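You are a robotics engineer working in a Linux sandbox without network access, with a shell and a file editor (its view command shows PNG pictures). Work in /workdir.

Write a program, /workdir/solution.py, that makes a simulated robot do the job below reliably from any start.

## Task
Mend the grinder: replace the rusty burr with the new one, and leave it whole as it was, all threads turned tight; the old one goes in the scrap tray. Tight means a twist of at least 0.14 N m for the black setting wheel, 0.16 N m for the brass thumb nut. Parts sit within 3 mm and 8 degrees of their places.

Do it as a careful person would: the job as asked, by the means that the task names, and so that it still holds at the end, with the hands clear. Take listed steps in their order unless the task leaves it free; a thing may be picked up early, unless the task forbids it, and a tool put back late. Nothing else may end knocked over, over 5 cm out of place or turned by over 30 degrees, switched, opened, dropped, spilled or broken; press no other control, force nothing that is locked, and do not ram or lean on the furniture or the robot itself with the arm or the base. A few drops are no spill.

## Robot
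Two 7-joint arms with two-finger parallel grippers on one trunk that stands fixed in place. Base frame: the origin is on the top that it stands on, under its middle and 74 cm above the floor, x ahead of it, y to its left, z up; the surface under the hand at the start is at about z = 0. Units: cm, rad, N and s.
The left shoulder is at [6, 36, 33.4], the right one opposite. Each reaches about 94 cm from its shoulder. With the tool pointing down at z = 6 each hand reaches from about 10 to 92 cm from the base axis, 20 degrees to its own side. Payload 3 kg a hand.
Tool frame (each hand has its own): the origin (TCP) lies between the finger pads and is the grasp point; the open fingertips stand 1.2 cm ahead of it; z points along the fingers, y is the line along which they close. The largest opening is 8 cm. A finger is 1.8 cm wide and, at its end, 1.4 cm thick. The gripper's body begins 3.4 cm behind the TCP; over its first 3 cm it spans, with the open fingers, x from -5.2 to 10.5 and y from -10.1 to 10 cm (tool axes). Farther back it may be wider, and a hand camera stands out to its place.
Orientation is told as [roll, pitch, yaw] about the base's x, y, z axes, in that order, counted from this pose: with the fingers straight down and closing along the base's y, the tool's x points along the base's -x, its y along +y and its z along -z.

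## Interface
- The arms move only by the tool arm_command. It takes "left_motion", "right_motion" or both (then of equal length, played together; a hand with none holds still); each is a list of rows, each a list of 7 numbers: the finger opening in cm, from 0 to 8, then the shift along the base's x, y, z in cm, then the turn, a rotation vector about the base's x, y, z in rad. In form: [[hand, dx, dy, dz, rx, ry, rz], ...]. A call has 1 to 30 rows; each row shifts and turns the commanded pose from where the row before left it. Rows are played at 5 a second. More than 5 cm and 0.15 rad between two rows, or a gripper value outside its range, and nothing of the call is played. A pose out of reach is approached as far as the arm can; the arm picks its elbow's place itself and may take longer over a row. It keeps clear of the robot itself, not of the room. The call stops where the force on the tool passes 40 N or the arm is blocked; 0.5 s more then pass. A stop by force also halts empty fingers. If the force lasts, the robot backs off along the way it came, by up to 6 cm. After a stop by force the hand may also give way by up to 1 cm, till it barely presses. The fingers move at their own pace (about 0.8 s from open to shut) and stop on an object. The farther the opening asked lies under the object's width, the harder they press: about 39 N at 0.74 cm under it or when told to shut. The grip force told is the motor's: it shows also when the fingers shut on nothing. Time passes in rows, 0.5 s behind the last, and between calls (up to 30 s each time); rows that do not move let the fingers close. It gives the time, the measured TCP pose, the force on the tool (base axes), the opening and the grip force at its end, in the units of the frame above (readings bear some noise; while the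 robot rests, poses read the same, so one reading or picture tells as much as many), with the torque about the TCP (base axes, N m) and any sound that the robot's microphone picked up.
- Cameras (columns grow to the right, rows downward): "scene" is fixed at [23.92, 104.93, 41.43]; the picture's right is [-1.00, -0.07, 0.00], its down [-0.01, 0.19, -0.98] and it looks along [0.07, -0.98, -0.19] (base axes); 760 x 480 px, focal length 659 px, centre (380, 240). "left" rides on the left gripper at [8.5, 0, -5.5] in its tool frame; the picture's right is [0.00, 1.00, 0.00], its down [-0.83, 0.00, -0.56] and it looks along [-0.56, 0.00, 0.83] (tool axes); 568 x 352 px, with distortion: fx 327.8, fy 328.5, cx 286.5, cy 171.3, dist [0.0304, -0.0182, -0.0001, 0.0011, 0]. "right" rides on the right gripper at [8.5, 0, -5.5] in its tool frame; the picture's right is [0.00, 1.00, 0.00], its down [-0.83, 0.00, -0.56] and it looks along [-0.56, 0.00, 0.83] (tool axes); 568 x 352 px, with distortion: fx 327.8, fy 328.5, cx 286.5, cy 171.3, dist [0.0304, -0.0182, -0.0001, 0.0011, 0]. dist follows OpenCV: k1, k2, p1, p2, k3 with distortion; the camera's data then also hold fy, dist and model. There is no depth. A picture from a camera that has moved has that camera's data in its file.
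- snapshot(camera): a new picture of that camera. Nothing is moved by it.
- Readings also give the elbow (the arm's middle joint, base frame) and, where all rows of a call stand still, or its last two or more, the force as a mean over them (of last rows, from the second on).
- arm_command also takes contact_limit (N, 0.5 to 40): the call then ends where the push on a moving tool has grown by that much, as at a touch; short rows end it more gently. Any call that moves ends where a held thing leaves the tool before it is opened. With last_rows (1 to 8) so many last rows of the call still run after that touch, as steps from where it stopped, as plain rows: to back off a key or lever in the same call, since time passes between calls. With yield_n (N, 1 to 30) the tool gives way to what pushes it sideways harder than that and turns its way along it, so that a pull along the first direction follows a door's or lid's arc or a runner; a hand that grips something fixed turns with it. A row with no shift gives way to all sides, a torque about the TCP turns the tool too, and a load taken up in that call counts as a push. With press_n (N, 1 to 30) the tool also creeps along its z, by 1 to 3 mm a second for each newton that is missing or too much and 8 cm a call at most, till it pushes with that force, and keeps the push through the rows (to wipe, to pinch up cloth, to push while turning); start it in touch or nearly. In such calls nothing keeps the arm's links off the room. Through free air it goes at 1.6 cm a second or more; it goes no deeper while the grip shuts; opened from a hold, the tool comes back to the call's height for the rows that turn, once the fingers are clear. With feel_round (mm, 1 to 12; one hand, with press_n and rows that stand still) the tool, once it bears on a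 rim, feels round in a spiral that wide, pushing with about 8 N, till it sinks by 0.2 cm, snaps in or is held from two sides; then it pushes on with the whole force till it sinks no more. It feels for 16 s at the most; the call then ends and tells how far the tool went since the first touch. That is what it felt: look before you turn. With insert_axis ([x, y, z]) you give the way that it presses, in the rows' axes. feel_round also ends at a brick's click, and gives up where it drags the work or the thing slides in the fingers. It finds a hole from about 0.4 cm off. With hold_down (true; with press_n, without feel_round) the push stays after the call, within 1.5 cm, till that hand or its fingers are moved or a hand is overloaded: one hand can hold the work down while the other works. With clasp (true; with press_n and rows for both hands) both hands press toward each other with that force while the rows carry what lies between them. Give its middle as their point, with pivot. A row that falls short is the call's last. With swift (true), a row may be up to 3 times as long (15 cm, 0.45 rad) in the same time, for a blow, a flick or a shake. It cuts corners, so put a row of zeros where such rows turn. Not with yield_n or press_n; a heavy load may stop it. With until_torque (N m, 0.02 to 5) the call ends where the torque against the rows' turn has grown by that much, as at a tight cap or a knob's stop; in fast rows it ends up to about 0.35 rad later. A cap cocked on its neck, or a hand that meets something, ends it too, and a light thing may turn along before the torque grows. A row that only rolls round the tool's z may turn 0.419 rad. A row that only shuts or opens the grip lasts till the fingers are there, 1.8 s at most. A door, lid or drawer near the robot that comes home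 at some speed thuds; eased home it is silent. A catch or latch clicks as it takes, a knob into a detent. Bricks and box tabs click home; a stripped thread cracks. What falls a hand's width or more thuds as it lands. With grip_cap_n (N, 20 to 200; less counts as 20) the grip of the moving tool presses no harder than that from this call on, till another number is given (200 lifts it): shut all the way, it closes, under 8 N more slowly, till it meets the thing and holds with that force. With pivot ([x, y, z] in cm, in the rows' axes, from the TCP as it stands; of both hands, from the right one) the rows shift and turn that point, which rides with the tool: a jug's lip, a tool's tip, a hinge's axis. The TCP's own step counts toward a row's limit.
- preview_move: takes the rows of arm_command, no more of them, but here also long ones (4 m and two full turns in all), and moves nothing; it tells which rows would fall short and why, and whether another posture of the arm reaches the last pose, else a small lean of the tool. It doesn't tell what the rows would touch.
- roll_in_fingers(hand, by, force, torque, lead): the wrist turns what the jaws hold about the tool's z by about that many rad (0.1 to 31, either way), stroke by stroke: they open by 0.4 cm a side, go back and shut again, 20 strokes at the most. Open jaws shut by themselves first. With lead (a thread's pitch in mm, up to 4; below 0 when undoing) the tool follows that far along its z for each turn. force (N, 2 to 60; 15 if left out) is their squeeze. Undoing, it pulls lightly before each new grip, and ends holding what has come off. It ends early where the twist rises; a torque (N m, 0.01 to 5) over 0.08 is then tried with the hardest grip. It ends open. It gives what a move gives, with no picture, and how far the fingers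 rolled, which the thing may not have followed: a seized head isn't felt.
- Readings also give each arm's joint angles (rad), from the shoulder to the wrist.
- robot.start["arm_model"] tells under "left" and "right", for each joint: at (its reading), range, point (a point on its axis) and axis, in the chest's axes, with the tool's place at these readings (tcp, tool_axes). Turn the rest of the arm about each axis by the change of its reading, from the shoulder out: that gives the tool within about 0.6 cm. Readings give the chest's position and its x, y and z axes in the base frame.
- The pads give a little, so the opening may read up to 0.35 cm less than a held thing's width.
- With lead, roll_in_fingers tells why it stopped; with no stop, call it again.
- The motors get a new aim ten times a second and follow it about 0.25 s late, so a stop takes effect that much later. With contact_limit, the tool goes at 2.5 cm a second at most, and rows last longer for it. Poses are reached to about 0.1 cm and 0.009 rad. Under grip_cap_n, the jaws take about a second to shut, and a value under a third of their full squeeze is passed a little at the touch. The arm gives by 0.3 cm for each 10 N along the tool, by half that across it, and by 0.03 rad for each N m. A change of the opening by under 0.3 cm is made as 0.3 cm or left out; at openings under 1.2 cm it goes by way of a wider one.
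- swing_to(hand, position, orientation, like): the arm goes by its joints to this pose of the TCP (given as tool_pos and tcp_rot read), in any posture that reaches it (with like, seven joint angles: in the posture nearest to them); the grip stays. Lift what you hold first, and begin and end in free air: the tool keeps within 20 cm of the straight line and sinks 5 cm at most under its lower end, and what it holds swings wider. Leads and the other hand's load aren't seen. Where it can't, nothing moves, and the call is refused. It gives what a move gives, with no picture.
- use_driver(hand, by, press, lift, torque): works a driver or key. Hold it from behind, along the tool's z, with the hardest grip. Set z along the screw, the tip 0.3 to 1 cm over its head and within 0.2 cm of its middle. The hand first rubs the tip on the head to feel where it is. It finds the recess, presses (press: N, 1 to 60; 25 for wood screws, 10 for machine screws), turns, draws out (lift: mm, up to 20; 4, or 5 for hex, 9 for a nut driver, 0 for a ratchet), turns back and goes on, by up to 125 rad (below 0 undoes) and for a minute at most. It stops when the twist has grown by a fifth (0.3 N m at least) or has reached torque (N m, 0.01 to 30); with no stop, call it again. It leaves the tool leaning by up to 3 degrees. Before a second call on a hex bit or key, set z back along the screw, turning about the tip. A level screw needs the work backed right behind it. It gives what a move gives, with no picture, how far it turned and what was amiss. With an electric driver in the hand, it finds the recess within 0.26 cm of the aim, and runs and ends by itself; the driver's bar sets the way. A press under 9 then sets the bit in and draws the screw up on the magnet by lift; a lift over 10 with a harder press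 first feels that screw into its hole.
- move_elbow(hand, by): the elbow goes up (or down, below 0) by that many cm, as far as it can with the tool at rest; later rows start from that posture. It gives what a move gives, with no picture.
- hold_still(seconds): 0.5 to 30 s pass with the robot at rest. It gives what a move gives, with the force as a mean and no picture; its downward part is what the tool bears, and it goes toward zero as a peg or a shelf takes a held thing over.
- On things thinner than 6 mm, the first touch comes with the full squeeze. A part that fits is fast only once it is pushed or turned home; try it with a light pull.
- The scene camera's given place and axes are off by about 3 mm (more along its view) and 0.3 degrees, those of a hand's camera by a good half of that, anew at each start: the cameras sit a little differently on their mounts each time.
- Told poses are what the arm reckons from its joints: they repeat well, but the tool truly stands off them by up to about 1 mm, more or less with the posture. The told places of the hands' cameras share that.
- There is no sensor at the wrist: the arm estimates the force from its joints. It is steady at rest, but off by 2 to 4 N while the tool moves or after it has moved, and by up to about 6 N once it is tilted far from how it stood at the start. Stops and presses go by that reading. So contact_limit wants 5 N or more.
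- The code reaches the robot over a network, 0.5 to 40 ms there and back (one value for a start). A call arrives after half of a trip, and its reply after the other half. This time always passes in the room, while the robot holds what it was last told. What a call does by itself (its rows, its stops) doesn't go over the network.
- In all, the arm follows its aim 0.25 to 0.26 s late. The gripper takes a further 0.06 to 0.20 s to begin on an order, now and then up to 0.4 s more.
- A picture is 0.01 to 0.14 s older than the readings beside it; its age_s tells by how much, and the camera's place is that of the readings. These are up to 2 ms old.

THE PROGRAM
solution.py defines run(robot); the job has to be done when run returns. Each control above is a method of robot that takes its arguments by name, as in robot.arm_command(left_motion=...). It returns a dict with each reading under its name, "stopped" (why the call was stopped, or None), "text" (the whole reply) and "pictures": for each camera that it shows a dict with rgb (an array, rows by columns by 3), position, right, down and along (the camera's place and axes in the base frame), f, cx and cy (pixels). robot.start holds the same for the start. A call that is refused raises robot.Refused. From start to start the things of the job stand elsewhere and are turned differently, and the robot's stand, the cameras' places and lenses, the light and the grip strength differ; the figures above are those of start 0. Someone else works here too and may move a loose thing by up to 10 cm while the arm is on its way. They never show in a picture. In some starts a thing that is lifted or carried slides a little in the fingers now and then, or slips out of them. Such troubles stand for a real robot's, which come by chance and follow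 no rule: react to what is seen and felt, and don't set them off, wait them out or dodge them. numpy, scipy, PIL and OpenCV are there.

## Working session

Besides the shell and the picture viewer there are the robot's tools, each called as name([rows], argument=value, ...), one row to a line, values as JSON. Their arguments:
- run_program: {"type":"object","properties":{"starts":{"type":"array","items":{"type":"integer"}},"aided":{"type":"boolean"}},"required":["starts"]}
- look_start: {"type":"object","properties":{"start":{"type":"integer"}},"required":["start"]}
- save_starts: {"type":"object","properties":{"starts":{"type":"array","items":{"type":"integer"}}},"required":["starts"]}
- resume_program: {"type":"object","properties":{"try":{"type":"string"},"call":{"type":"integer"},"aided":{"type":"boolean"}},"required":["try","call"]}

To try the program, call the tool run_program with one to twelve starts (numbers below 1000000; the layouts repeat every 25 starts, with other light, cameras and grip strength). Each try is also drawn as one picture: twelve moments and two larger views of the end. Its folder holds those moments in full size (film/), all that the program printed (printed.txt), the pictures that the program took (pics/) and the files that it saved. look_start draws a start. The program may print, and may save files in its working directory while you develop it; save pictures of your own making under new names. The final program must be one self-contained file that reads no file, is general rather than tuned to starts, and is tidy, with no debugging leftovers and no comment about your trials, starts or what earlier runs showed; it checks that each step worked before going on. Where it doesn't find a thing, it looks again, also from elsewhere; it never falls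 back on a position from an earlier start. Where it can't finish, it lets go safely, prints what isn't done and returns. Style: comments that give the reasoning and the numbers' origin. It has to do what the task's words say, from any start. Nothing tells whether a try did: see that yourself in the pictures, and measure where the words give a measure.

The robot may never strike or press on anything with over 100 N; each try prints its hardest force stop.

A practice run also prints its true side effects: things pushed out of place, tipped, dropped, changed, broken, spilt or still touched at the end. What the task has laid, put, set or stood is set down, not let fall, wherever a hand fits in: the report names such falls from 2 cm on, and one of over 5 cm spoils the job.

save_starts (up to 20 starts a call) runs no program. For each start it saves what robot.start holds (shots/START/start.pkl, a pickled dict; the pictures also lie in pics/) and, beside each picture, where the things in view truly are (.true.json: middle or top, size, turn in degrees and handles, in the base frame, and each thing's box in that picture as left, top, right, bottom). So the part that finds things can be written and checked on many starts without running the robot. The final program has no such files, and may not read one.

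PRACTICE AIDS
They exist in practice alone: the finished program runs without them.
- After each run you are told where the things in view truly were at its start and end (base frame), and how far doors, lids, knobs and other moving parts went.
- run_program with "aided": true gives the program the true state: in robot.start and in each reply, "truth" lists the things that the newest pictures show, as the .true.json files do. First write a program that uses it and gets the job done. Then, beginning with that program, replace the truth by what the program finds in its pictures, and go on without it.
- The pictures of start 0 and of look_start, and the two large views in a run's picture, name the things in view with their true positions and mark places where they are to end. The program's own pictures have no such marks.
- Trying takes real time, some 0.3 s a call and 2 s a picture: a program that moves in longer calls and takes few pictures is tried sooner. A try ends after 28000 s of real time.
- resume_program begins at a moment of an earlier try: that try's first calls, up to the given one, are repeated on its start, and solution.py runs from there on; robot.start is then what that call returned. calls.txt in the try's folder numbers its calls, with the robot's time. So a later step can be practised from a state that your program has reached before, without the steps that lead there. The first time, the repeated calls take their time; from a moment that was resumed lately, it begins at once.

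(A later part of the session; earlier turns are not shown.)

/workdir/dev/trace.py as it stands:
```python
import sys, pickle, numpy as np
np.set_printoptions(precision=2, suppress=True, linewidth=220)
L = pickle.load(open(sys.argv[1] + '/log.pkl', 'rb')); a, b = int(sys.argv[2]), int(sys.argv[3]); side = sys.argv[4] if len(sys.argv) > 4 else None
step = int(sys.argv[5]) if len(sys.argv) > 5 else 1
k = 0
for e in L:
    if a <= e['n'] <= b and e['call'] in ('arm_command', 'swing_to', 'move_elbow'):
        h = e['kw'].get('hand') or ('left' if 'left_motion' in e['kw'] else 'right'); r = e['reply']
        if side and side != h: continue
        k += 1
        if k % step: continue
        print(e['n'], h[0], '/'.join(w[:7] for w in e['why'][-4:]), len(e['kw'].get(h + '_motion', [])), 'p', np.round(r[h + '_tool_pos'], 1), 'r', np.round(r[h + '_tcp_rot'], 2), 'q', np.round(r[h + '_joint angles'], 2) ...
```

run_program(starts=[27,29,31,32,34,36,37,40,41,43,46,49], aided=true)

```text
start 27: the program ran to its end; ended at 150 s after 106 calls; force stops 0; side effects: none; picture: runs/025_start27/film.png
truly, at the start (base frame, cm): grinder body middle [29.0, -6.2, 8.3], turned -48.0 degrees; new burr middle [14.1, 4.2, 1.9], turned 8.0 degrees; brass hopper middle [29.0, -6.2, 10.0], turned -48.0 degrees; crank middle [31.4, -8.9, 16.3], turned -48.0 degrees; black setting wheel middle [29.0, -6.2, 13.7], turned -48.0 degrees; brass thumb nut middle [29.0, -6.2, 16.4], turned -48.0 degrees; scrap top [53.0, -26.3, 0.4], turned -16.0 degrees; coffee maker water tank middle [66.3, 24.2, 27.7], turned -135.0 degrees; capsule coffee maker middle [59.4, 31.1, 28.5], turned -135.0 degrees; spice grinder leaflet middle [54.1, 2.2, 13.3], turned -50.0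 degrees; capsule coffee maker cord middle [78.0, 20.0, 18.9]; capsule coffee maker plug middle [83.0, 20.2, 27.5], turned -135.0 degrees; scrap tray middle [53.0, -26.3, 1.1], turned -16.0 degrees
truly, at the end (base frame, cm): grinder body middle [29.0, -6.2, 8.3], turned -48.0 degrees; new burr middle [14.1, 4.2, 1.9], turned 8.0 degrees; brass hopper middle [28.9, -6.2, 10.0], turned -48.0 degrees; crank middle [31.4, -9.0, 16.1], turned -48.0 degrees; black setting wheel middle [29.0, -6.2, 13.7], turned -48.0 degrees; brass thumb nut middle [27.4, -24.3, 1.3], turned 14.0 degrees; scrap top [53.0, -26.3, 0.4], turned -16.0 degrees; scrap tray middle [53.0, -26.3, 1.1], turned -16.0 degrees; spice grinder leaflet middle [54.1, 2.2, 13.3], turned -50.0 degrees; spares board middle [13.7, 7.6, 0.5], turned -46.0 degrees
STOPPED take off the thumb nut: fallen

start 29: the program ran to its end; ended at 721 s after 544 calls; force stops 0; side effects: none; picture: runs/025_start29/film.png
truly, at the start (base frame, cm): grinder body middle [20.9, -10.7, 8.3], turned -76.0 degrees; new burr middle [16.6, 7.0, 1.9], turned -99.0 degrees; brass hopper middle [20.9, -10.7, 10.0], turned -76.0 degrees; crank middle [21.8, -14.2, 16.3], turned -76.0 degrees; black setting wheel middle [20.9, -10.7, 13.7], turned -76.0 degrees; brass thumb nut middle [20.9, -10.7, 16.4], turned -76.0 degrees; scrap top [52.5, -27.0, 0.4], turned -58.0 degrees; coffee maker brew button middle [59.0, 27.2, 37.2], slid to -0.0 (shut 0.0, open 0.3); coffee maker water tank middle [66.3, 24.2, 27.7], turned -135.0 degrees; coffee maker power button middle [63.3, 31.5, 37.2], slid to -0.0 (shut 0.0, open 0.3); capsule coffee maker middle [59.4, 31.1, 28.5], turned -135.0 degrees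; coffee maker lid middle [54.4, 36.2, 39.9], turned to -0.0 degrees (shut 0.0, open 85.0); spice grinder leaflet middle [53.5, 3.5, 13.3], turned -43.0 degrees; capsule coffee maker cord middle [78.0, 20.0, 18.9]
truly, at the end (base frame, cm): grinder body middle [20.9, -10.7, 8.3], turned -76.0 degrees; new burr middle [20.9, -10.7, 9.0], turned -46.0 degrees; brass hopper middle [20.9, -10.7, 10.0], turned -76.0 degrees; crank middle [21.7, -14.2, 16.3], turned -77.0 degrees; black setting wheel middle [20.9, -10.7, 13.7], turned -10.0 degrees; brass thumb nut middle [20.9, -10.7, 16.4], turned -43.0 degrees; rusty burr middle [53.0, -26.7, 1.7], turned -88.0 degrees; scrap top [52.5, -27.0, 0.4], turned -58.0 degrees; spares board middle [14.0, 7.9, 0.5], turned -31.0 degrees; spice grinder leaflet middle [53.5, 3.5, 13.3], turned -43.0 degrees; scrap tray middle [52.5, -27.0, 1.1], turned -58.0 degrees
truly, parts that move: coffee maker brew button slides from 0 (shut) to 3 (open) mm: -0 at the start, -0 to -0 on the way, -0 at the end; coffee maker power button slides from 0 (shut) to 3 (open) mm: -0 at the start, -0 to -0 on the way, -0 at the end; coffee maker lid turns from 0 (shut) to 85 (open) degrees: -0 at the start, -0 to -0 on the way, -0 at the end
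DONE cpu 35

start 31: the program ran to its end; ended at 368 s after 273 calls; force stops 0; side effects: none; picture: runs/025_start31/film.png
truly, at the start (base frame, cm): grinder body middle [22.2, -8.8, 8.3], turned -36.0 degrees; new burr middle [13.3, 7.3, 1.9], turned -34.0 degrees; brass hopper middle [22.2, -8.8, 10.0], turned -36.0 degrees; crank middle [25.2, -10.9, 16.3], turned -36.0 degrees; black setting wheel middle [22.2, -8.8, 13.7], turned -36.0 degrees; brass thumb nut middle [22.2, -8.8, 16.4], turned -36.0 degrees; scrap top [53.5, -26.8, 0.4], turned -55.0 degrees; coffee maker water tank middle [66.3, 24.2, 27.7], turned -135.0 degrees; capsule coffee maker middle [59.4, 31.1, 28.5], turned -135.0 degrees; coffee maker lid middle [54.3, 36.2, 39.9], turned to -0.0 degrees (shut 0.0, open 85.0); spice grinder leaflet middle [54.2, 5.9, 13.3], turned -45.0 degrees; capsule coffee maker cord middle [78.0, 20.0, 18.9]
truly, at the end (base frame, cm): grinder body middle [22.2, -8.8, 8.3], turned -36.0 degrees; new burr middle [22.2, -8.8, 9.0], turned -33.0 degrees; brass hopper middle [34.4, -9.1, 2.9], turned 93.0 degrees; crank middle [32.5, -28.0, 1.9], turned -15.0 degrees; black setting wheel middle [40.0, -7.0, 0.6], turned -114.0 degrees; brass thumb nut middle [40.0, -15.1, 0.9], turned 7.0 degrees; rusty burr middle [53.2, -26.6, 1.7], turned 127.0 degrees; scrap top [53.5, -26.8, 0.4], turned -55.0 degrees; spice grinder leaflet middle [54.2, 5.9, 13.3], turned -45.0 degrees; scrap tray middle [53.5, -26.8, 1.1], turned -55.0 degrees; spares board middle [13.3, 7.3, 0.5], turned -34.0 degrees
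truly, parts that move: coffee maker lid turns from 0 (shut) to 85 (open) degrees: -0 at the start, -0 to -0 on the way, -0 at the end
STOPPED put on the hopper: fallen

start 32: the program ran to its end; ended at 679 s after 507 calls; force stops 0; side effects: none; picture: runs/025_start32/film.png
truly, at the start (base frame, cm): grinder body middle [17.4, 15.7, 8.3], turned -103.0 degrees; new burr middle [28.5, 29.0, 1.9], turned -52.0 degrees; brass hopper middle [17.4, 15.7, 10.0], turned -103.0 degrees; crank middle [16.6, 12.1, 16.3], turned -103.0 degrees; black setting wheel middle [17.4, 15.7, 13.7], turned -103.0 degrees; brass thumb nut middle [17.4, 15.7, 16.4], turned -103.0 degrees; rusty burr middle [17.4, 15.7, 9.0], turned -103.0 degrees; scrap top [32.0, -19.0, 0.4], turned -90.0 degrees; coffee maker water tank middle [79.0, 5.2, 27.7], turned 180.0 degrees; capsule coffee maker middle [79.0, 15.0, 28.5], turned 180.0 degrees; spice grinder leaflet middle [54.8, 8.1, 13.3], turned -87.0 degrees; coffee maker lid middle [79.0, 22.1, 39.9], turned to -0.0 degrees (shut 0.0, open 85.0); capsule coffee maker cord middle [84.3, -6.0, 18.9]; mild coffee capsule middle [75.6, 40.4, 18.8], turned 179.0 degrees; mild coffee capsule middle [75.7, 44.2, 18.8], turned 179.0 degrees
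truly, at the end (base frame, cm): grinder body middle [17.4, 15.7, 8.3], turned -104.0 degrees; new burr middle [17.4, 15.7, 9.0], turned -98.0 degrees; brass hopper middle [17.4, 15.7, 10.0], turned -103.0 degrees; crank middle [16.5, 12.1, 16.3], turned -105.0 degrees; black setting wheel middle [17.4, 15.7, 13.7], turned 59.0 degrees; brass thumb nut middle [17.4, 15.7, 16.4], turned -100.0 degrees; rusty burr middle [31.4, -19.2, 1.7], turned -60.0 degrees; scrap top [32.0, -19.0, 0.4], turned -90.0 degrees; spares board middle [28.9, 31.4, 0.5], turned -86.0 degrees; spice grinder leaflet middle [54.8, 8.1, 13.3], turned -87.0 degrees
truly, parts that move: coffee maker lid turns from 0 (shut) to 85 (open) degrees: -0 at the start, -0 to -0 on the way, -0 at the end
DONE cpu 22

start 34: the program ran to its end; ended at 662 s after 517 calls; force stops 0; side effects: none; picture: runs/025_start34/film.png
truly, at the start (base frame, cm): grinder body middle [21.8, -8.7, 8.3], turned -82.0 degrees; new burr middle [10.1, 11.2, 1.9], turned -115.0 degrees; brass hopper middle [21.8, -8.7, 10.0], turned -82.0 degrees; crank middle [22.4, -12.3, 16.3], turned -82.0 degrees; black setting wheel middle [21.8, -8.7, 13.7], turned -82.0 degrees; brass thumb nut middle [21.8, -8.7, 16.4], turned -82.0 degrees; scrap top [53.4, -28.4, 0.4], turned -55.0 degrees; coffee maker water tank middle [66.3, 24.2, 27.7], turned -135.0 degrees; coffee maker brew button middle [59.0, 27.2, 37.2], slid to -0.0 (shut 0.0, open 0.3); spice grinder leaflet middle [51.4, 4.5, 13.3], turned -47.0 degrees; capsule coffee maker plug middle [83.0, 20.2, 27.5], turned -135.0 degrees; capsule coffee maker cord middle [78.0, 20.0, 18.9]; capsule coffee maker middle [59.4, 31.1, 28.5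], turned -135.0 degrees; coffee maker lid middle [54.4, 36.2, 39.9], turned to -0.0 degrees (shut 0.0, open 85.0); scrap tray middle [53.4, -28.4, 1.1], turned -55.0 degrees
truly, at the end (base frame, cm): grinder body middle [21.8, -8.7, 8.3], turned -82.0 degrees; new burr middle [21.8, -8.6, 9.0], turned -114.0 degrees; brass hopper middle [21.8, -8.6, 10.0], turned -82.0 degrees; crank middle [22.3, -12.3, 16.3], turned -83.0 degrees; black setting wheel middle [21.8, -8.7, 13.7], turned 163.0 degrees; brass thumb nut middle [21.8, -8.7, 16.4], turned -71.0 degrees; rusty burr middle [53.8, -28.5, 1.7], turned -177.0 degrees; scrap top [53.4, -28.4, 0.4], turned -55.0 degrees; spares board middle [11.9, 12.8, 0.5], turned -28.0 degrees; spice grinder leaflet middle [51.4, 4.5, 13.3], turned -47.0 degrees
truly, parts that move: coffee maker brew button slides from 0 (shut) to 3 (open) mm: -0 at the start, -0 to -0 on the way, -0 at the end; coffee maker lid turns from 0 (shut) to 85 (open) degrees: -0 at the start, -0 to -0 on the way, -0 at the end
DONE cpu 28

start 36: the program ran to its end; ended at 454 s after 337 calls; force stops 0; side effects: none; picture: runs/025_start36/film.png
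truly, at the start (base frame, cm): grinder body middle [23.0, -11.8, 8.3], turned -81.0 degrees; new burr middle [15.7, 9.1, 1.9], turned -58.0 degrees; brass hopper middle [23.0, -11.8, 10.0], turned -81.0 degrees; crank middle [23.5, -15.4, 16.3], turned -81.0 degrees; black setting wheel middle [23.0, -11.8, 13.7], turned -81.0 degrees; brass thumb nut middle [23.0, -11.8, 16.4], turned -81.0 degrees; scrap top [52.9, -28.1, 0.4], turned -42.0 degrees; spice grinder leaflet middle [53.7, 3.9, 13.3], turned -46.0 degrees; coffee maker water tank middle [66.3, 24.2, 27.7], turned -135.0 degrees; capsule coffee maker middle [59.4, 31.1, 28.5], turned -135.0 degrees; capsule coffee maker socket switch middle [81.7, 17.8, 30.9], turned to 9.0 degrees (shut -9.0, open 9.0); scrap tray middle [52.9, -28.1, 1.1], turned -42.0 degrees
truly, at the end (base frame, cm): grinder body middle [22.8, -11.8, 8.3], turned -69.0 degrees; new burr middle [22.8, -11.8, 9.0], turned -59.0 degrees; brass hopper middle [32.6, -0.7, 2.7], turned -56.0 degrees; crank middle [37.6, -26.1, 1.9], turned -15.0 degrees; black setting wheel middle [25.1, 3.1, 0.6], turned 92.0 degrees; brass thumb nut middle [41.0, -15.1, 0.9], turned -18.0 degrees; rusty burr middle [52.2, -27.8, 1.7], turned -78.0 degrees; scrap top [52.9, -28.1, 0.4], turned -42.0 degrees; spice grinder leaflet middle [53.7, 3.9, 13.3], turned -46.0 degrees; spares board middle [15.2, 10.7, 0.5], turned -34.0 degrees; capsule coffee maker middle [59.4, 31.1, 28.5], turned -135.0 degrees; coffee maker water tank middle [66.3, 24.2, 27.7], turned -135.0 degrees; scrap tray middle [52.9, -28.1, 1.1], turned -42.0 degrees
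truly, parts that move: capsule coffee maker socket switch turns from -9 (shut) to 9 (open) degrees: 9 at the start, 9 to 9 on the way, 9 at the end; coffee maker lid turns from 0 (shut) to 85 (open) degrees: -0 at the start, -0 to -0 on the way, -0 at the end
STOPPED put on the hopper: fallen

start 37: the program ran to its end; ended at 399 s after 307 calls; force stops 1, the hardest at 40 N; side effects: none; picture: runs/025_start37/film.png
truly, at the start (base frame, cm): grinder body middle [16.9, 13.0, 8.3], turned -92.0 degrees; new burr middle [27.8, 31.8, 1.9], turned -73.0 degrees; brass hopper middle [16.9, 13.0, 10.0], turned -92.0 degrees; crank middle [16.8, 9.3, 16.3], turned -92.0 degrees; black setting wheel middle [16.9, 13.0, 13.7], turned -92.0 degrees; brass thumb nut middle [16.9, 13.0, 16.4], turned -92.0 degrees; rusty burr middle [16.9, 13.0, 9.0], turned -92.0 degrees; scrap top [33.4, -20.2, 0.4], turned -98.0 degrees; mild coffee capsule middle [75.6, 40.4, 18.8], turned 179.0 degrees; mild coffee capsule middle [75.7, 44.2, 18.8], turned 179.0 degrees; dark coffee capsule middle [79.5, 40.5, 18.8], turned 180.0 degrees; dark coffee capsule middle [79.5, 44.2, 18.8], turned 179.0 degrees; capsule tray middle [79.0, 42.0, 18.3], turned 180.0 degrees; coffee maker water tank middle [79.0, 5.2, 27.7], turned 180.0 degrees; dark coffee capsule middle [83.2, 40.4, 18.8], turned 179.0 degrees; dark coffee capsule middle [83.2, 44.2, 18.8], turned 180.0 degrees
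truly, at the end (base frame, cm): grinder body middle [16.8, 13.0, 8.3], turned -93.0 degrees; new burr middle [16.7, 13.0, 9.0], turned -75.0 degrees; brass hopper middle [32.7, 12.0, 2.6], turned 103.0 degrees; crank middle [31.0, 17.8, 1.9], turned 151.0 degrees; black setting wheel middle [22.9, -3.0, 0.6], turned 14.0 degrees; brass thumb nut middle [33.1, 2.4, 0.9], turned -38.0 degrees; rusty burr middle [32.7, -20.8, 1.7], turned -84.0 degrees; scrap top [33.4, -20.2, 0.4], turned -98.0 degrees; spice grinder leaflet middle [57.1, 8.5, 13.3], turned -90.0 degrees; spares board middle [28.9, 31.0, 0.5], turned -83.0 degrees; scrap tray middle [33.4, -20.2, 1.1], turned -98.0 degrees
STOPPED put on the hopper: fallen

start 40: the program ran to its end; ended at 671 s after 498 calls; force stops 0; side effects: none; picture: runs/025_start40/film.png
truly, at the start (base frame, cm): grinder body middle [23.3, -18.3, 8.3], turned -50.0 degrees; new burr middle [12.4, 1.8, 1.9], turned -148.0 degrees; brass hopper middle [23.3, -18.3, 10.0], turned -50.0 degrees; crank middle [25.7, -21.1, 16.3], turned -50.0 degrees; black setting wheel middle [23.3, -18.3, 13.7], turned -50.0 degrees; brass thumb nut middle [23.3, -18.3, 16.4], turned -50.0 degrees; scrap top [53.5, -34.2, 0.4], turned -47.0 degrees; coffee maker brew button middle [59.0, 20.2, 37.2], slid to -0.0 (shut 0.0, open 0.3); coffee maker water tank middle [66.3, 17.1, 27.7], turned -135.0 degrees; coffee maker power button middle [63.3, 24.4, 37.2], slid to -0.0 (shut 0.0, open 0.3); coffee maker lid middle [54.3, 29.1, 39.9], turned to -0.0 degrees (shut 0.0, open 85.0); capsule coffee maker middle [59.4, 24.0, 28.5], turned -135.0 degrees; spice grinder leaflet middle [48.3, 1.8, 13.3], turned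 -41.0 degrees; capsule coffee maker plug middle [83.0, 13.1, 27.5], turned -135.0 degrees; capsule coffee maker cord middle [78.0, 12.9, 18.9]
truly, at the end (base frame, cm): grinder body middle [23.3, -18.3, 8.3], turned -50.0 degrees; new burr middle [23.3, -18.3, 9.0], turned -118.0 degrees; brass hopper middle [23.3, -18.3, 10.0], turned -51.0 degrees; crank middle [25.6, -21.1, 16.3], turned -51.0 degrees; black setting wheel middle [23.3, -18.3, 13.7], turned 14.0 degrees; brass thumb nut middle [23.3, -18.3, 16.4], turned -4.0 degrees; rusty burr middle [52.6, -34.4, 1.7], turned -47.0 degrees; scrap top [53.5, -34.2, 0.4], turned -47.0 degrees; spares board middle [15.1, 3.2, 0.5], turned -33.0 degrees; spice grinder leaflet middle [48.3, 1.8, 13.3], turned -41.0 degrees; scrap tray middle [53.5, -34.2, 1.1], turned -47.0 degrees
truly, parts that move: coffee maker brew button slides from 0 (shut) to 3 (open) mm: -0 at the start, -0 to -0 on the way, -0 at the end; coffee maker power button slides from 0 (shut) to 3 (open) mm: -0 at the start, -0 to -0 on the way, -0 at the end; coffee maker lid turns from 0 (shut) to 85 (open) degrees: -0 at the start, -0 to -0 on the way, -0 at the end
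DONE cpu 36

start 41: the program ran to its end; ended at 302 s after 212 calls; force stops 0; side effects: none; picture: runs/025_start41/film.png
truly, at the start (base frame, cm): grinder body middle [25.3, -4.8, 8.3], turned -85.0 degrees; new burr middle [16.0, 9.4, 1.9], turned -63.0 degrees; brass hopper middle [25.3, -4.8, 10.0], turned -85.0 degrees; crank middle [25.7, -8.4, 16.3], turned -85.0 degrees; black setting wheel middle [25.3, -4.8, 13.7], turned -85.0 degrees; brass thumb nut middle [25.3, -4.8, 16.4], turned -85.0 degrees; scrap top [52.2, -26.0, 0.4], turned -35.0 degrees; coffee maker water tank middle [66.3, 24.2, 27.7], turned -135.0 degrees; spice grinder leaflet middle [51.3, 4.4, 13.3], turned -38.0 degrees; capsule coffee maker middle [59.4, 31.1, 28.5], turned -135.0 degrees; coffee maker lid middle [54.4, 36.2, 39.9], turned to -0.0 degrees (shut 0.0, open 85.0); capsule coffee maker cord middle [78.0, 20.0, 18.9]; capsule coffee maker plug middle [83.0, 20.2, 27.5], turned -135.0 degrees; scrap tray middle [52.2, -26.0, 1.1], turned -35.0 degrees
truly, at the end (base frame, cm): grinder body middle [25.3, -4.8, 8.3], turned -85.0 degrees; new burr middle [16.0, 9.4, 1.9], turned -63.0 degrees; brass hopper middle [34.1, -28.9, 2.9], turned -90.0 degrees; crank middle [25.2, -18.8, 1.9], turned 120.0 degrees; black setting wheel middle [10.1, -11.9, 0.6], turned 146.0 degrees; brass thumb nut middle [38.5, -17.6, 0.9], turned 18.0 degrees; rusty burr middle [51.9, -25.8, 1.7], turned 159.0 degrees; scrap top [52.2, -26.0, 0.4], turned -35.0 degrees; scrap tray middle [52.2, -26.0, 1.1], turned -35.0 degrees; spice grinder leaflet middle [51.3, 4.4, 13.3], turned -38.0 degrees
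truly, parts that move: coffee maker lid turns from 0 (shut) to 85 (open) degrees: -0 at the start, -0 to -0 on the way, -0 at the end
STOPPED put on the new burr: the left arm cannot swing round

start 43: the program ran to its end; ended at 643 s after 481 calls; force stops 0; side effects: none; picture: runs/025_start43/film.png
truly, at the start (base frame, cm): grinder body middle [24.3, -12.7, 8.3], turned -65.0 degrees; new burr middle [15.5, 4.0, 1.9], turned -68.0 degrees; brass hopper middle [24.3, -12.7, 10.0], turned -65.0 degrees; crank middle [25.9, -16.0, 16.3], turned -65.0 degrees; black setting wheel middle [24.3, -12.7, 13.7], turned -65.0 degrees; brass thumb nut middle [24.3, -12.7, 16.4], turned -65.0 degrees; scrap top [52.0, -33.2, 0.4], turned -49.0 degrees; coffee maker brew button middle [59.0, 20.1, 37.2], slid to -0.0 (shut 0.0, open 0.3); spice grinder leaflet middle [51.1, -0.7, 13.3], turned -50.0 degrees; coffee maker water tank middle [66.3, 17.1, 27.7], turned -135.0 degrees; capsule coffee maker middle [59.4, 24.0, 28.5], turned -135.0 degrees; coffee maker lid middle [54.3, 29.1, 39.9], turned to -0.0 degrees (shut 0.0, open 85.0); capsule coffee maker socket switch middle [81.7, 10.7, 30.9], turned to 9.0 degrees (shut -9.0, open 9.0); capsule coffee maker cord middle [78.0, 12.9, 18.9]; capsule coffee maker plug middle [83.0, 13.1, 27.5], turned -135.0 degrees
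truly, at the end (base frame, cm): grinder body middle [24.3, -12.7, 8.3], turned -65.0 degrees; new burr middle [24.3, -12.7, 9.0], turned -103.0 degrees; brass hopper middle [24.3, -12.7, 10.0], turned -64.0 degrees; crank middle [25.5, -16.1, 16.3], turned -71.0 degrees; black setting wheel middle [24.3, -12.7, 13.7], turned -105.0 degrees; brass thumb nut middle [24.3, -12.7, 16.4], turned -83.0 degrees; rusty burr middle [51.6, -33.0, 1.7], turned -95.0 degrees; scrap top [52.0, -33.2, 0.4], turned -49.0 degrees; spares board middle [15.5, 4.0, 0.5], turned -68.0 degrees; spice grinder leaflet middle [51.1, -0.7, 13.3], turned -50.0 degrees; scrap tray middle [52.0, -33.2, 1.1], turned -49.0 degrees
truly, parts that move: coffee maker brew button slides from 0 (shut) to 3 (open) mm: -0 at the start, -0 to -0 on the way, -0 at the end; coffee maker lid turns from 0 (shut) to 85 (open) degrees: -0 at the start, -0 to -0 on the way, -0 at the end; capsule coffee maker socket switch turns from -9 (shut) to 9 (open) degrees: 9 at the start, 9 to 9 on the way, 9 at the end
DONE cpu 37

start 46: the program ran to its end; ended at 666 s after 507 calls; force stops 0; side effects: none; picture: runs/025_start46/film.png
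truly, at the start (base frame, cm): grinder body middle [22.7, -6.9, 8.3], turned -65.0 degrees; new burr middle [15.3, 7.6, 1.9], turned 125.0 degrees; brass hopper middle [22.7, -6.9, 10.0], turned -65.0 degrees; crank middle [24.3, -10.3, 16.3], turned -65.0 degrees; black setting wheel middle [22.7, -6.9, 13.7], turned -65.0 degrees; brass thumb nut middle [22.7, -6.9, 16.4], turned -65.0 degrees; rusty burr middle [22.7, -6.9, 9.0], turned -65.0 degrees; scrap top [52.9, -26.4, 0.4], turned -42.0 degrees; coffee maker water tank middle [66.3, 24.2, 27.7], turned -135.0 degrees; spice grinder leaflet middle [51.3, 5.2, 13.3], turned -42.0 degrees; capsule coffee maker middle [59.4, 31.1, 28.5], turned -135.0 degrees; capsule coffee maker plug middle [83.0, 20.2, 27.5], turned -135.0 degrees; capsule coffee maker cord middle [78.0, 20.0, 18.9]
truly, at the end (base frame, cm): grinder body middle [22.7, -6.9, 8.3], turned -65.0 degrees; new burr middle [22.7, -6.9, 9.0], turned 150.0 degrees; brass hopper middle [22.7, -6.9, 10.0], turned -65.0 degrees; crank middle [24.2, -10.2, 16.3], turned -66.0 degrees; black setting wheel middle [22.7, -6.9, 13.7], turned -166.0 degrees; brass thumb nut middle [22.7, -6.9, 16.4], turned 7.0 degrees; rusty burr middle [52.7, -26.3, 1.7], turned -126.0 degrees; scrap top [52.9, -26.4, 0.4], turned -42.0 degrees; spares board middle [16.1, 10.4, 0.5], turned -43.0 degrees; spice grinder leaflet middle [51.3, 5.2, 13.3], turned -42.0 degrees; scrap tray middle [52.9, -26.4, 1.1], turned -42.0 degrees
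DONE cpu 29

start 49: the program ran to its end; ended at 729 s after 596 calls; force stops 0; side effects: none; picture: runs/025_start49/film.png
truly, at the start (base frame, cm): grinder body middle [18.9, -23.8, 8.3], turned -47.0 degrees; new burr middle [17.3, 6.5, 1.9], turned 90.0 degrees; brass hopper middle [18.9, -23.8, 10.0], turned -47.0 degrees; crank middle [21.4, -26.4, 16.3], turned -47.0 degrees; black setting wheel middle [18.9, -23.8, 13.7], turned -47.0 degrees; brass thumb nut middle [18.9, -23.8, 16.4], turned -47.0 degrees; scrap top [51.6, -32.7, 0.4], turned -44.0 degrees; coffee maker brew button middle [59.0, 20.1, 37.2], slid to -0.0 (shut 0.0, open 0.3); coffee maker water tank middle [66.3, 17.1, 27.7], turned -135.0 degrees; spice grinder leaflet middle [55.2, -7.1, 13.3], turned -51.0 degrees; capsule coffee maker middle [59.4, 24.0, 28.5], turned -135.0 degrees; coffee maker lid middle [54.3, 29.1, 39.9], turned to -0.0 degrees (shut 0.0, open 85.0); capsule coffee maker cord middle [78.0, 12.9, 18.9]; capsule coffee maker plug middle [83.0, 13.1, 27.5], turned -135.0 degrees; frother jug middle [74.2, 33.2, 26.0], turned 45.0 degrees
truly, at the end (base frame, cm): grinder body middle [18.9, -23.8, 8.3], turned -47.0 degrees; new burr middle [18.9, -23.8, 9.0], turned 90.0 degrees; brass hopper middle [18.9, -23.8, 10.0], turned -45.0 degrees; crank middle [21.4, -26.5, 16.3], turned -48.0 degrees; black setting wheel middle [18.9, -23.8, 13.7], turned 13.0 degrees; brass thumb nut middle [18.9, -23.8, 16.4], turned 127.0 degrees; rusty burr middle [51.2, -32.8, 1.7], turned 92.0 degrees; scrap top [51.6, -32.7, 0.4], turned -44.0 degrees; spares board middle [15.5, 4.2, 0.5], turned -18.0 degrees; scrap tray middle [51.6,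 -32.7, 1.1], turned -44.0 degrees; spice grinder leaflet middle [55.2, -7.1, 13.3], turned -51.0 degrees
truly, parts that move: coffee maker brew button slides from 0 (shut) to 3 (open) mm: -0 at the start, -0 to -0 on the way, -0 at the end; coffee maker lid turns from 0 (shut) to 85 (open) degrees: -0 at the start, -0 to -0 on the way, -0 at the end
DONE cpu 27
```

```bash
cd /workdir; for n in 27 31 36 37 41; do echo == $n; grep -v ' ok t=' runs/025_start$n/diag.txt | cut -c1-230 | grep -v preview | head -16; grep -c preview runs/025_start$n/diag.txt; done
```

```text
== 27
   call 84 take off the thumb nut heard thud
   stop 84 take off the thumb nut stopped in row 13 (left hand): the held thing left the tool; the commanded pose is now the
the thumb nut slipped out of the fingers; looking again
   found thumb nut was [29.  -6.2 17.9] {'name': 'brass thumb nut', 'centre': [27.4, -24.3, 1.3], 'size': [2.5, 2.5, 1.7], 'yaw': 14.0, 'tilt': 90, 'foot_top_z': [-0.5, 3.0], 'n': 93}
STOPPED take off the thumb nut: fallen
0
== 31
   call 255 put on the hopper heard thud
   stop 255 put on the hopper stopped in row 4 (left hand): the held thing left the tool; the commanded pose is now the 
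the hopper slipped out of the fingers; looking again
   found hopper was [28.9  5.1  3.1] {'name': 'brass hopper', 'centre': [34.4, -9.1, 2.9], 'size': [5.7, 5.7, 5.9], 'yaw': 93.0, 'tilt': 180, 'foot_top_z': [0.0, 5.9], 'n': 259}
STOPPED put on the hopper: fallen
0
== 36
   stop 154 take off the setting wheel stopped in row 9 (left hand): the held thing left the tool; the commanded pose is now the 
the setting wheel slipped out of the fingers; looking again
   found setting wheel was [ 23.  -11.8  13.8] {'name': 'black setting wheel', 'centre': [23.0, -11.8, 14.2], 'size': [3.1, 3.1, 1.3], 'yaw': -160.0, 'tilt': 0, 'foot_top_z': [13.5, 14.8], 'n': 163}
the hopper has moved; looking again
   stop 315 put on the hopper stopped in row 4 (left hand): the held thing left the tool; the commanded pose is now the 
the hopper slipped out of the fingers; looking again
   found hopper was [33.1 -7.1  2.9] {'name': 'brass hopper', 'centre': [32.6, -0.7, 2.7], 'size': [5.7, 5.7, 5.9], 'yaw': -56.0, 'tilt': 83, 'foot_top_z': [-0.7, 6.2], 'n': 324}
STOPPED put on the hopper: fallen
0
== 37
   stop 106 take off the crank stopped in row 1 (right hand): the held thing left the tool; the commanded pose is now the
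the crank slipped out of the fingers; looking again
   found crank was [16.9 13.  17.9] {'name': 'crank', 'centre': [22.1, -2.6, 1.9], 'size': [9.3, 2.4, 4.0], 'yaw': 104.0, 'tilt': 2, 'foot_top_z': [-0.2, 4.1], 'n': 115}
   stop 210 take off the hopper stopped in row 10 (right hand): the force on the tool passed its limit at 40 N (the readin
   call 287 put on the hopper heard thud
   stop 287 put on the hopper stopped in row 6 (right hand): the held thing left the tool; the commanded pose is now the
the hopper slipped out of the fingers; looking again
   found hopper was [34.  -4.   2.9] {'name': 'brass hopper', 'centre': [32.7, 12.0, 2.6], 'size': [5.7, 5.7, 5.9], 'yaw': 103.0, 'tilt': 83, 'foot_top_z': [-1.6, 6.9], 'n': 294}
STOPPED put on the hopper: fallen
0
== 41
   call 88 take off the thumb nut the left forearm leant on something, up to 44 N 
   stop 88 take off the thumb nut stopped in row 9 (left hand): the arm was blocked (forearm on something outside); the comm
   call 89 take off the thumb nut the left forearm leant on something, up to 47 N 
   stop 89 take off the thumb nut stopped in row 7 (left hand): the arm was blocked (forearm on something outside); the comm
STOPPED put on the new burr: the left arm cannot swing round
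0
```

```bash
cd /workdir; for n in 29 32 34 40 43 46 49; do echo == $n; grep -v ' ok t=' runs/025_start$n/diag.txt | cut -c1-200 | grep -v preview | sed 's/stopped in row//; s/; the comm.*//' | head -16; grep -c preview runs/025_start$n/diag.txt; grep ' ok t=' runs/025_start$n/diag.txt | sed 's/.*elbow//' | tr -d '\n.' ; echo; done
```

```text
== 29
the left arm finds no way there; looking again
   found new burr was [16.3  7.2  0.6] {'name': 'new burr', 'centre': [16.6, 7.0, 1.9], 'size': [3.3, 3.3, 2.6], 'yaw': -99.0, 'tilt': 0, 'foot_top_z': [0.6, 3.2], 'n': 217}
   slid [ 0.09  0.48 -0.03] 1
the new burr has slid; looking again
   found new burr was [24.3 19.4  0. ] {'name': 'new burr', 'centre': [24.3, 19.4, 1.3], 'size': [3.3, 3.3, 2.6], 'yaw': -89.0, 'tilt': 0, 'foot_top_z': [0.0, 2.6], 'n': 266}
   stop 369 put on the setting wheel  2 (left hand): it sank and bears again, or is held from two sides
setting wheel: 4.5 turns, twists [0.17 0.34 0.19 0.37]
thumb nut: 6.1 turns, twists [0.33 0.26]
DONE cpu 35
0
 [18 29 63] l [23 15 51] l [22 17 55] l [23 18 55] l [21 16 54] l [28 13 40] l [ 22 -17  54] r [19 15 55] l [22 18 55] l [14 25 63] l [19  9 47] l [23 15 51] l [12 26 64] l [ 9 28 65] l
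== 32
setting wheel: 4.1 turns, twists [0.24 0.09 0.25]
   stop 397 put on the crank  2 (right hand): it sank and bears again, or is held from two sides; the com
thumb nut: 6.4 turns, twists [0.2  0.23 0.18 0.23 0.1  0.2  0.29 0.09 0.29]
DONE cpu 22
0
 [ 18 -28  63] r [ 21 -20  58] r [ 18 -24  61] r [ 33 -27  49] r [ 21 -19  57] r [ 23 -19  55] r [24 38 61] l [ 20 -28  62] r [ 27 -29  57] r [ 22 -24  59] r [ 19 -21  59] r [ 24 -22  57] r [ 20 -25  61] r [ 14 -26  63] r
== 34
setting wheel: 4.1 turns, twists [0.17 0.31 0.02 0.3 ]
the fingers met something on their way to the crank; looking again
   found crank was [ 28.8 -22.9  -0.1] {'name': 'crank', 'centre': [25.7, -21.1, 1.9], 'size': [9.3, 2.4, 4.0], 'yaw': 150.0, 'tilt': 2, 'foot_top_z': [-0.2, 4.1], 'n': 370}
   slid [0.15 0.15 0.17] 2
the crank has slid; looking again
   found crank was [ 29.  -27.   -0.1] {'name': 'crank', 'centre': [27.2, -30.1, 1.9], 'size': [9.3, 2.4, 4.0], 'yaw': -121.0, 'tilt': 2, 'foot_top_z': [-0.2, 4.1], 'n': 404}
   stop 431 put on the crank  2 (left hand): it sank and bears again, or is held from two sides
thumb nut: 6.1 turns, twists [0.28 0.48]
DONE cpu 28
0
 [22 25 60] l [26 17 51] l [24 19 54] l [21 15 53] l [20 12 51] l [26 11 40] l [26 12 44] l [15 22 62] l [26 13 46] l [12 26 64] l [22 13 50] l [23 15 52] l [11 27 64] l [ 8 29 65] l
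== 40
setting wheel: 4.0 turns, twists [0.22 0.3 ]
   stop 400 put on the crank  2 (left hand): it sank and bears again, or is held from two sides
thumb nut: 6.4 turns, twists [0.28 0.16 0.14 0.29]
DONE cpu 36
0
 [17 24 62] l [19 22 60] l [20  7 40] l [25 26 58] l [19 13 52] l [ 28 -39  57] r [ 24 -38  61] r [21 23 60] l [30 23 52] l [20 22 59] l [18  6 40] l [15 22 61] l [26 25 56] l [13 23 62] l
== 43
   call 89 take off the thumb nut the left forearm leant on something, up to 44 N 
   stop 89 take off the thumb nut  10 (left hand): the arm was blocked (forearm on something outside); the com
   call 90 take off the thumb nut the left forearm leant on something, up to 47 N 
   stop 90 take off the thumb nut  9 (left hand): the arm was blocked (forearm on something outside)
   call 91 take off the thumb nut the left forearm leant on something, up to 12 N 
   call 92 take off the thumb nut the left forearm leant on something, up to 12 N 
   stop 292 put on the setting wheel  2 (left hand): it sank and bears again, or is held from two sides
setting wheel: 4.3 turns, twists [0.32 0.2  0.35]
   call 383 put on the thumb nut the left forearm leant on something, up to 42 N 
   stop 383 put on the thumb nut  13 (left hand): the arm was blocked (forearm on something outside); the com
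the fingers met something on their way to the thumb nut; looking again
   found thumb nut was [ 38.4 -23.9   0. ] {'name': 'brass thumb nut', 'centre': [38.4, -23.9, 0.9], 'size': [2.5, 2.5, 1.7], 'yaw': -36.0, 'tilt': 0, 'foot_top_z': [0.0, 1.7], 'n': 390}
   call 398 put on the thumb nut the left forearm leant on something, up to 16 N 
   call 400 put on the thumb nut the left forearm leant on something, up to 15 N 
   call 401 put on the thumb nut the left forearm leant on something, up to 22 N 
   call 402 put on the thumb nut the left forearm leant on something, up to 32 N 
0
 [15 27 64] l [23 12 48] l [22 14 52] l [20 25 61] l [21 14 52] l [27 12 41] l [27 12 41] l [17 13 53] l [15 24 62] l [17 24 62] l [18  7 44] l [26 14 46] l [16 26 63] l [12 27 64] l
== 46
the left arm finds no way there; looking again
   found new burr was [15.4  7.6  0.6] {'name': 'new burr', 'centre': [15.3, 7.6, 1.9], 'size': [3.3, 3.3, 2.6], 'yaw': 125.0, 'tilt': 0, 'foot_top_z': [0.6, 3.2], 'n': 219}
setting wheel: 4.0 turns, twists [0.28 0.46]
   stop 410 put on the crank  2 (left hand): it sank and bears again, or is held from two sides
   call 420 put on the thumb nut the left forearm leant on something, up to 13 N 
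   call 422 put on the thumb nut the left forearm leant on something, up to 12 N 
   call 423 put on the thumb nut the left forearm leant on something, up to 17 N 
   call 424 put on the thumb nut the left forearm leant on something, up to 24 N 
   call 425 put on the thumb nut the left forearm leant on something, up to 27 N 
   call 426 put on the thumb nut the left forearm leant on something, up to 23 N 
thumb nut: 6.2 turns, twists [0.17 0.19 0.26 0.24]
DONE cpu 29
0
 [12 31 65] l [26 17 51] l [24 19 55] l [22 10 45] l [21 11 49] l [27 12 40] l [ 21 -13  51] r [16 18 59] l [27 13 43] l [14 27 64] l [24 16 52] l [22 14 52] l [10 28 65] l [ 7 30 65] l
== 49
setting wheel: 4.2 turns, twists [0.45 0.18 0.3 ]
thumb nut: 6.3 turns, twists [0.13 0.3  0.08 0.21 0.09 0.29]
DONE cpu 27
0
 [18 26 62] l [14 15 58] l [22 13 51] l [22 10 44] l [22 10 45] l [25 10 38] l [24 11 42] l [16 17 58] l [24 10 42] l [18 17 57] l [25 16 50] l [17 17 57] l [18 18 58] l [13 19 60] l
```

```bash
cd /workdir; ls runs/025_start41/film | head -20; python3 dev/trace.py runs/025_start41 84 91 | cut -c1-200;  python3 dev/trace.py runs/025_start43 87 92 | cut -c1-200; python3 dev/trace.py runs/025_start46 418 426 | cut -c1-200; python3 dev/trace.py runs/025_start37 205 213 | cut -c1-220
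```

```text
00_0s.png
01_21s.png
02_40s.png
03_58s.png
04_78s.png
05_100s.png
06_130s.png
07_156s.png
08_185s.png
09_221s.png
10_261s.png
11_302s.png
84 l travel_/travel/play/command 5 p [ 38.  -17.   19.3] r [ 0. -0.  0.] q [ 0.55  0.42  0.51  1.93 -0.28  0.85  1.21] el [20. 22. 59.] w 2.45 Fz -0.5 
85 l travel_/travel/play/command 4 p [ 37.9 -17.    6.3] r [-0. -0.  0.] q [ 0.64  0.66  0.39  1.93 -0.41  0.63  1.3 ] el [24. 18. 54.] w 2.45 Fz -0.6 
87 l set_dow/move/play/command 2 p [ 37.9 -17.    2.9] r [ 0. -0.  0.] q [ 0.67  0.74  0.35  1.9  -0.44  0.58  1.32] el [25. 17. 52.] w 2.45 Fz -0.3 
88 l set_dow/move/play/command 11 p [ 38.2 -17.5   2.4] r [-0.01 -0.01  0.  ] q [ 0.68  0.75  0.34  1.89 -0.45  0.56  1.32] el [25. 17. 51.] w 2.45 Fz -1.8 ft hand): the arm was blocked (forearm o
89 l set_dow/move/play/command 9 p [ 38.3 -17.7   2.3] r [-0.01 -0.01  0.  ] q [ 0.69  0.76  0.34  1.88 -0.45  0.56  1.32] el [25. 16. 51.] w 2.45 Fz 0.3 ft hand): the arm was blocked (forearm o
90 l bring/set_dow/open/command 1 p [ 38.3 -17.7   2.3] r [-0.01 -0.01  0.  ] q [ 0.69  0.76  0.34  1.88 -0.45  0.56  1.32] el [25. 16. 51.] w 3.45 Fz 0.8 
91 l shift/move/play/command 3 p [ 38.4 -17.6   8.3] r [ 0.   -0.01  0.  ] q [ 0.66  0.63  0.39  1.91 -0.39  0.66  1.29] el [24. 18. 54.] w 3.45 Fz -0.4 
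88 l set_dow/move/play/command 2 p [ 38.  -23.    2.9] r [ 0.   -0.01 -1.31] q [ 0.88  0.82  0.21  1.69 -0.26  0.65 -0.08] el [23. 13. 49.] w 2.44 Fz 0.5 
89 l set_dow/move/play/command 11 p [ 38.3 -23.6   2.4] r [ 0.01 -0.03 -1.31] q [ 0.88  0.84  0.21  1.67 -0.26  0.63 -0.08] el [23. 13. 48.] w 2.44 Fz -1.1 eft hand): the arm was blocked (forearm 
90 l set_dow/move/play/command 9 p [ 38.3 -23.8   2.4] r [ 0.   -0.03 -1.3 ] q [ 0.88  0.85  0.21  1.66 -0.26  0.63 -0.08] el [23. 12. 48.] w 2.44 Fz 0.1 ft hand): the arm was blocked (forearm o
91 l bring/set_dow/open/command 1 p [ 38.4 -23.9   2.4] r [ 0.   -0.03 -1.3 ] q [ 0.88  0.85  0.21  1.66 -0.26  0.63 -0.08] el [23. 12. 48.] w 3.45 Fz 0.5 
92 l shift/move/play/command 3 p [ 38.3 -23.8   8.3] r [ 0.   -0.03 -1.3 ] q [ 0.86  0.73  0.24  1.7  -0.24  0.71 -0.09] el [22. 14. 52.] w 3.45 Fz 0.3 
419 l reach_f/move/play/command 1 p [ 38.9 -16.1   7.4] r [-0.    0.   -1.18] q [ 0.91  0.59  0.1   1.95 -0.09  0.61 -0.12] el [20. 16. 55.] w 4.34 Fz -0.5 
420 l reach_f/move/play/command 13 p [ 39.1 -16.2   1.6] r [-0.   -0.   -1.18] q [ 0.92  0.72  0.09  1.91 -0.11  0.51 -0.1 ] el [22. 14. 52.] w 4.34 Fz 0.0 
422 l settle/move/play/command 1 p [ 39.1 -16.2   1.5] r [-0.   -0.   -1.18] q [ 0.92  0.72  0.09  1.91 -0.11  0.51 -0.1 ] el [22. 14. 52.] w 4.34 Fz 0.1 
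423 l shift/move/play/command 1 p [ 39.  -16.2   1.5] r [-0.   -0.   -1.18] q [ 0.92  0.72  0.09  1.92 -0.11  0.5  -0.1 ] el [22. 14. 52.] w 4.34 Fz -0.7 
424 l shift/move/play/command 1 p [ 39.  -16.3   1.4] r [-0.   -0.01 -1.18] q [ 0.92  0.72  0.09  1.92 -0.11  0.5  -0.1 ] el [22. 14. 52.] w 4.34 Fz -0.3 
425 l bring/take/shut/command 1 p [ 38.9 -16.2   1.4] r [-0.   -0.   -1.18] q [ 0.92  0.72  0.09  1.92 -0.12  0.5  -0.1 ] el [22. 14. 52.] w 2.42 Fz -0.4 
426 l shift/move/play/command 2 p [ 38.6 -16.    3.8] r [-0.    0.   -1.18] q [ 0.91  0.66  0.1   1.94 -0.11  0.55 -0.1 ] el [21. 15. 53.] w 2.42 Fz -1.6 
206 r travel_/travel/play/command 7 p [33.9 -4.  24.3] r [0.   0.   1.57] q [ 0.52 -0.25  0.33  2.58  0.12  0.8  -0.8 ] el [  4. -34.  66.] w 5.68 Fz -1.9 
207 r travel_/travel/play/command 4 p [33.9 -4.  11.5] r [0.   0.   1.57] q [ 0.49  0.09  0.35  2.65 -0.08  0.42 -0.66] el [ 14. -29.  64.] w 5.68 Fz -1.0 
209 r set_dow/move/play/command 2 p [33.9 -4.   7.9] r [0.   0.   1.57] q [ 0.52  0.21  0.3   2.63 -0.19  0.32 -0.58] el [ 17. -27.  63.] w 5.68 Fz -1.0 
210 r set_dow/move/play/command 11 p [33.9 -3.9  6.5] r [0.   0.   1.57] q [ 0.54  0.26  0.27  2.62 -0.24  0.28 -0.54] el [ 18. -26.  62.] w 5.68 Fz -2.0 ight hand): the force on the tool passed
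211 r bring/set_dow/open/command 1 p [33.9 -3.9  6.5] r [0.   0.   1.57] q [ 0.54  0.26  0.27  2.62 -0.24  0.28 -0.54] el [ 18. -26.  62.] w 6.68 Fz 1.9 
212 r shift/move/play/command 3 p [33.9 -4.  12.5] r [0.   0.   1.57] q [ 0.48  0.06  0.37  2.65 -0.05  0.44 -0.68] el [ 13. -29.  65.] w 6.68 Fz 2.6 
```

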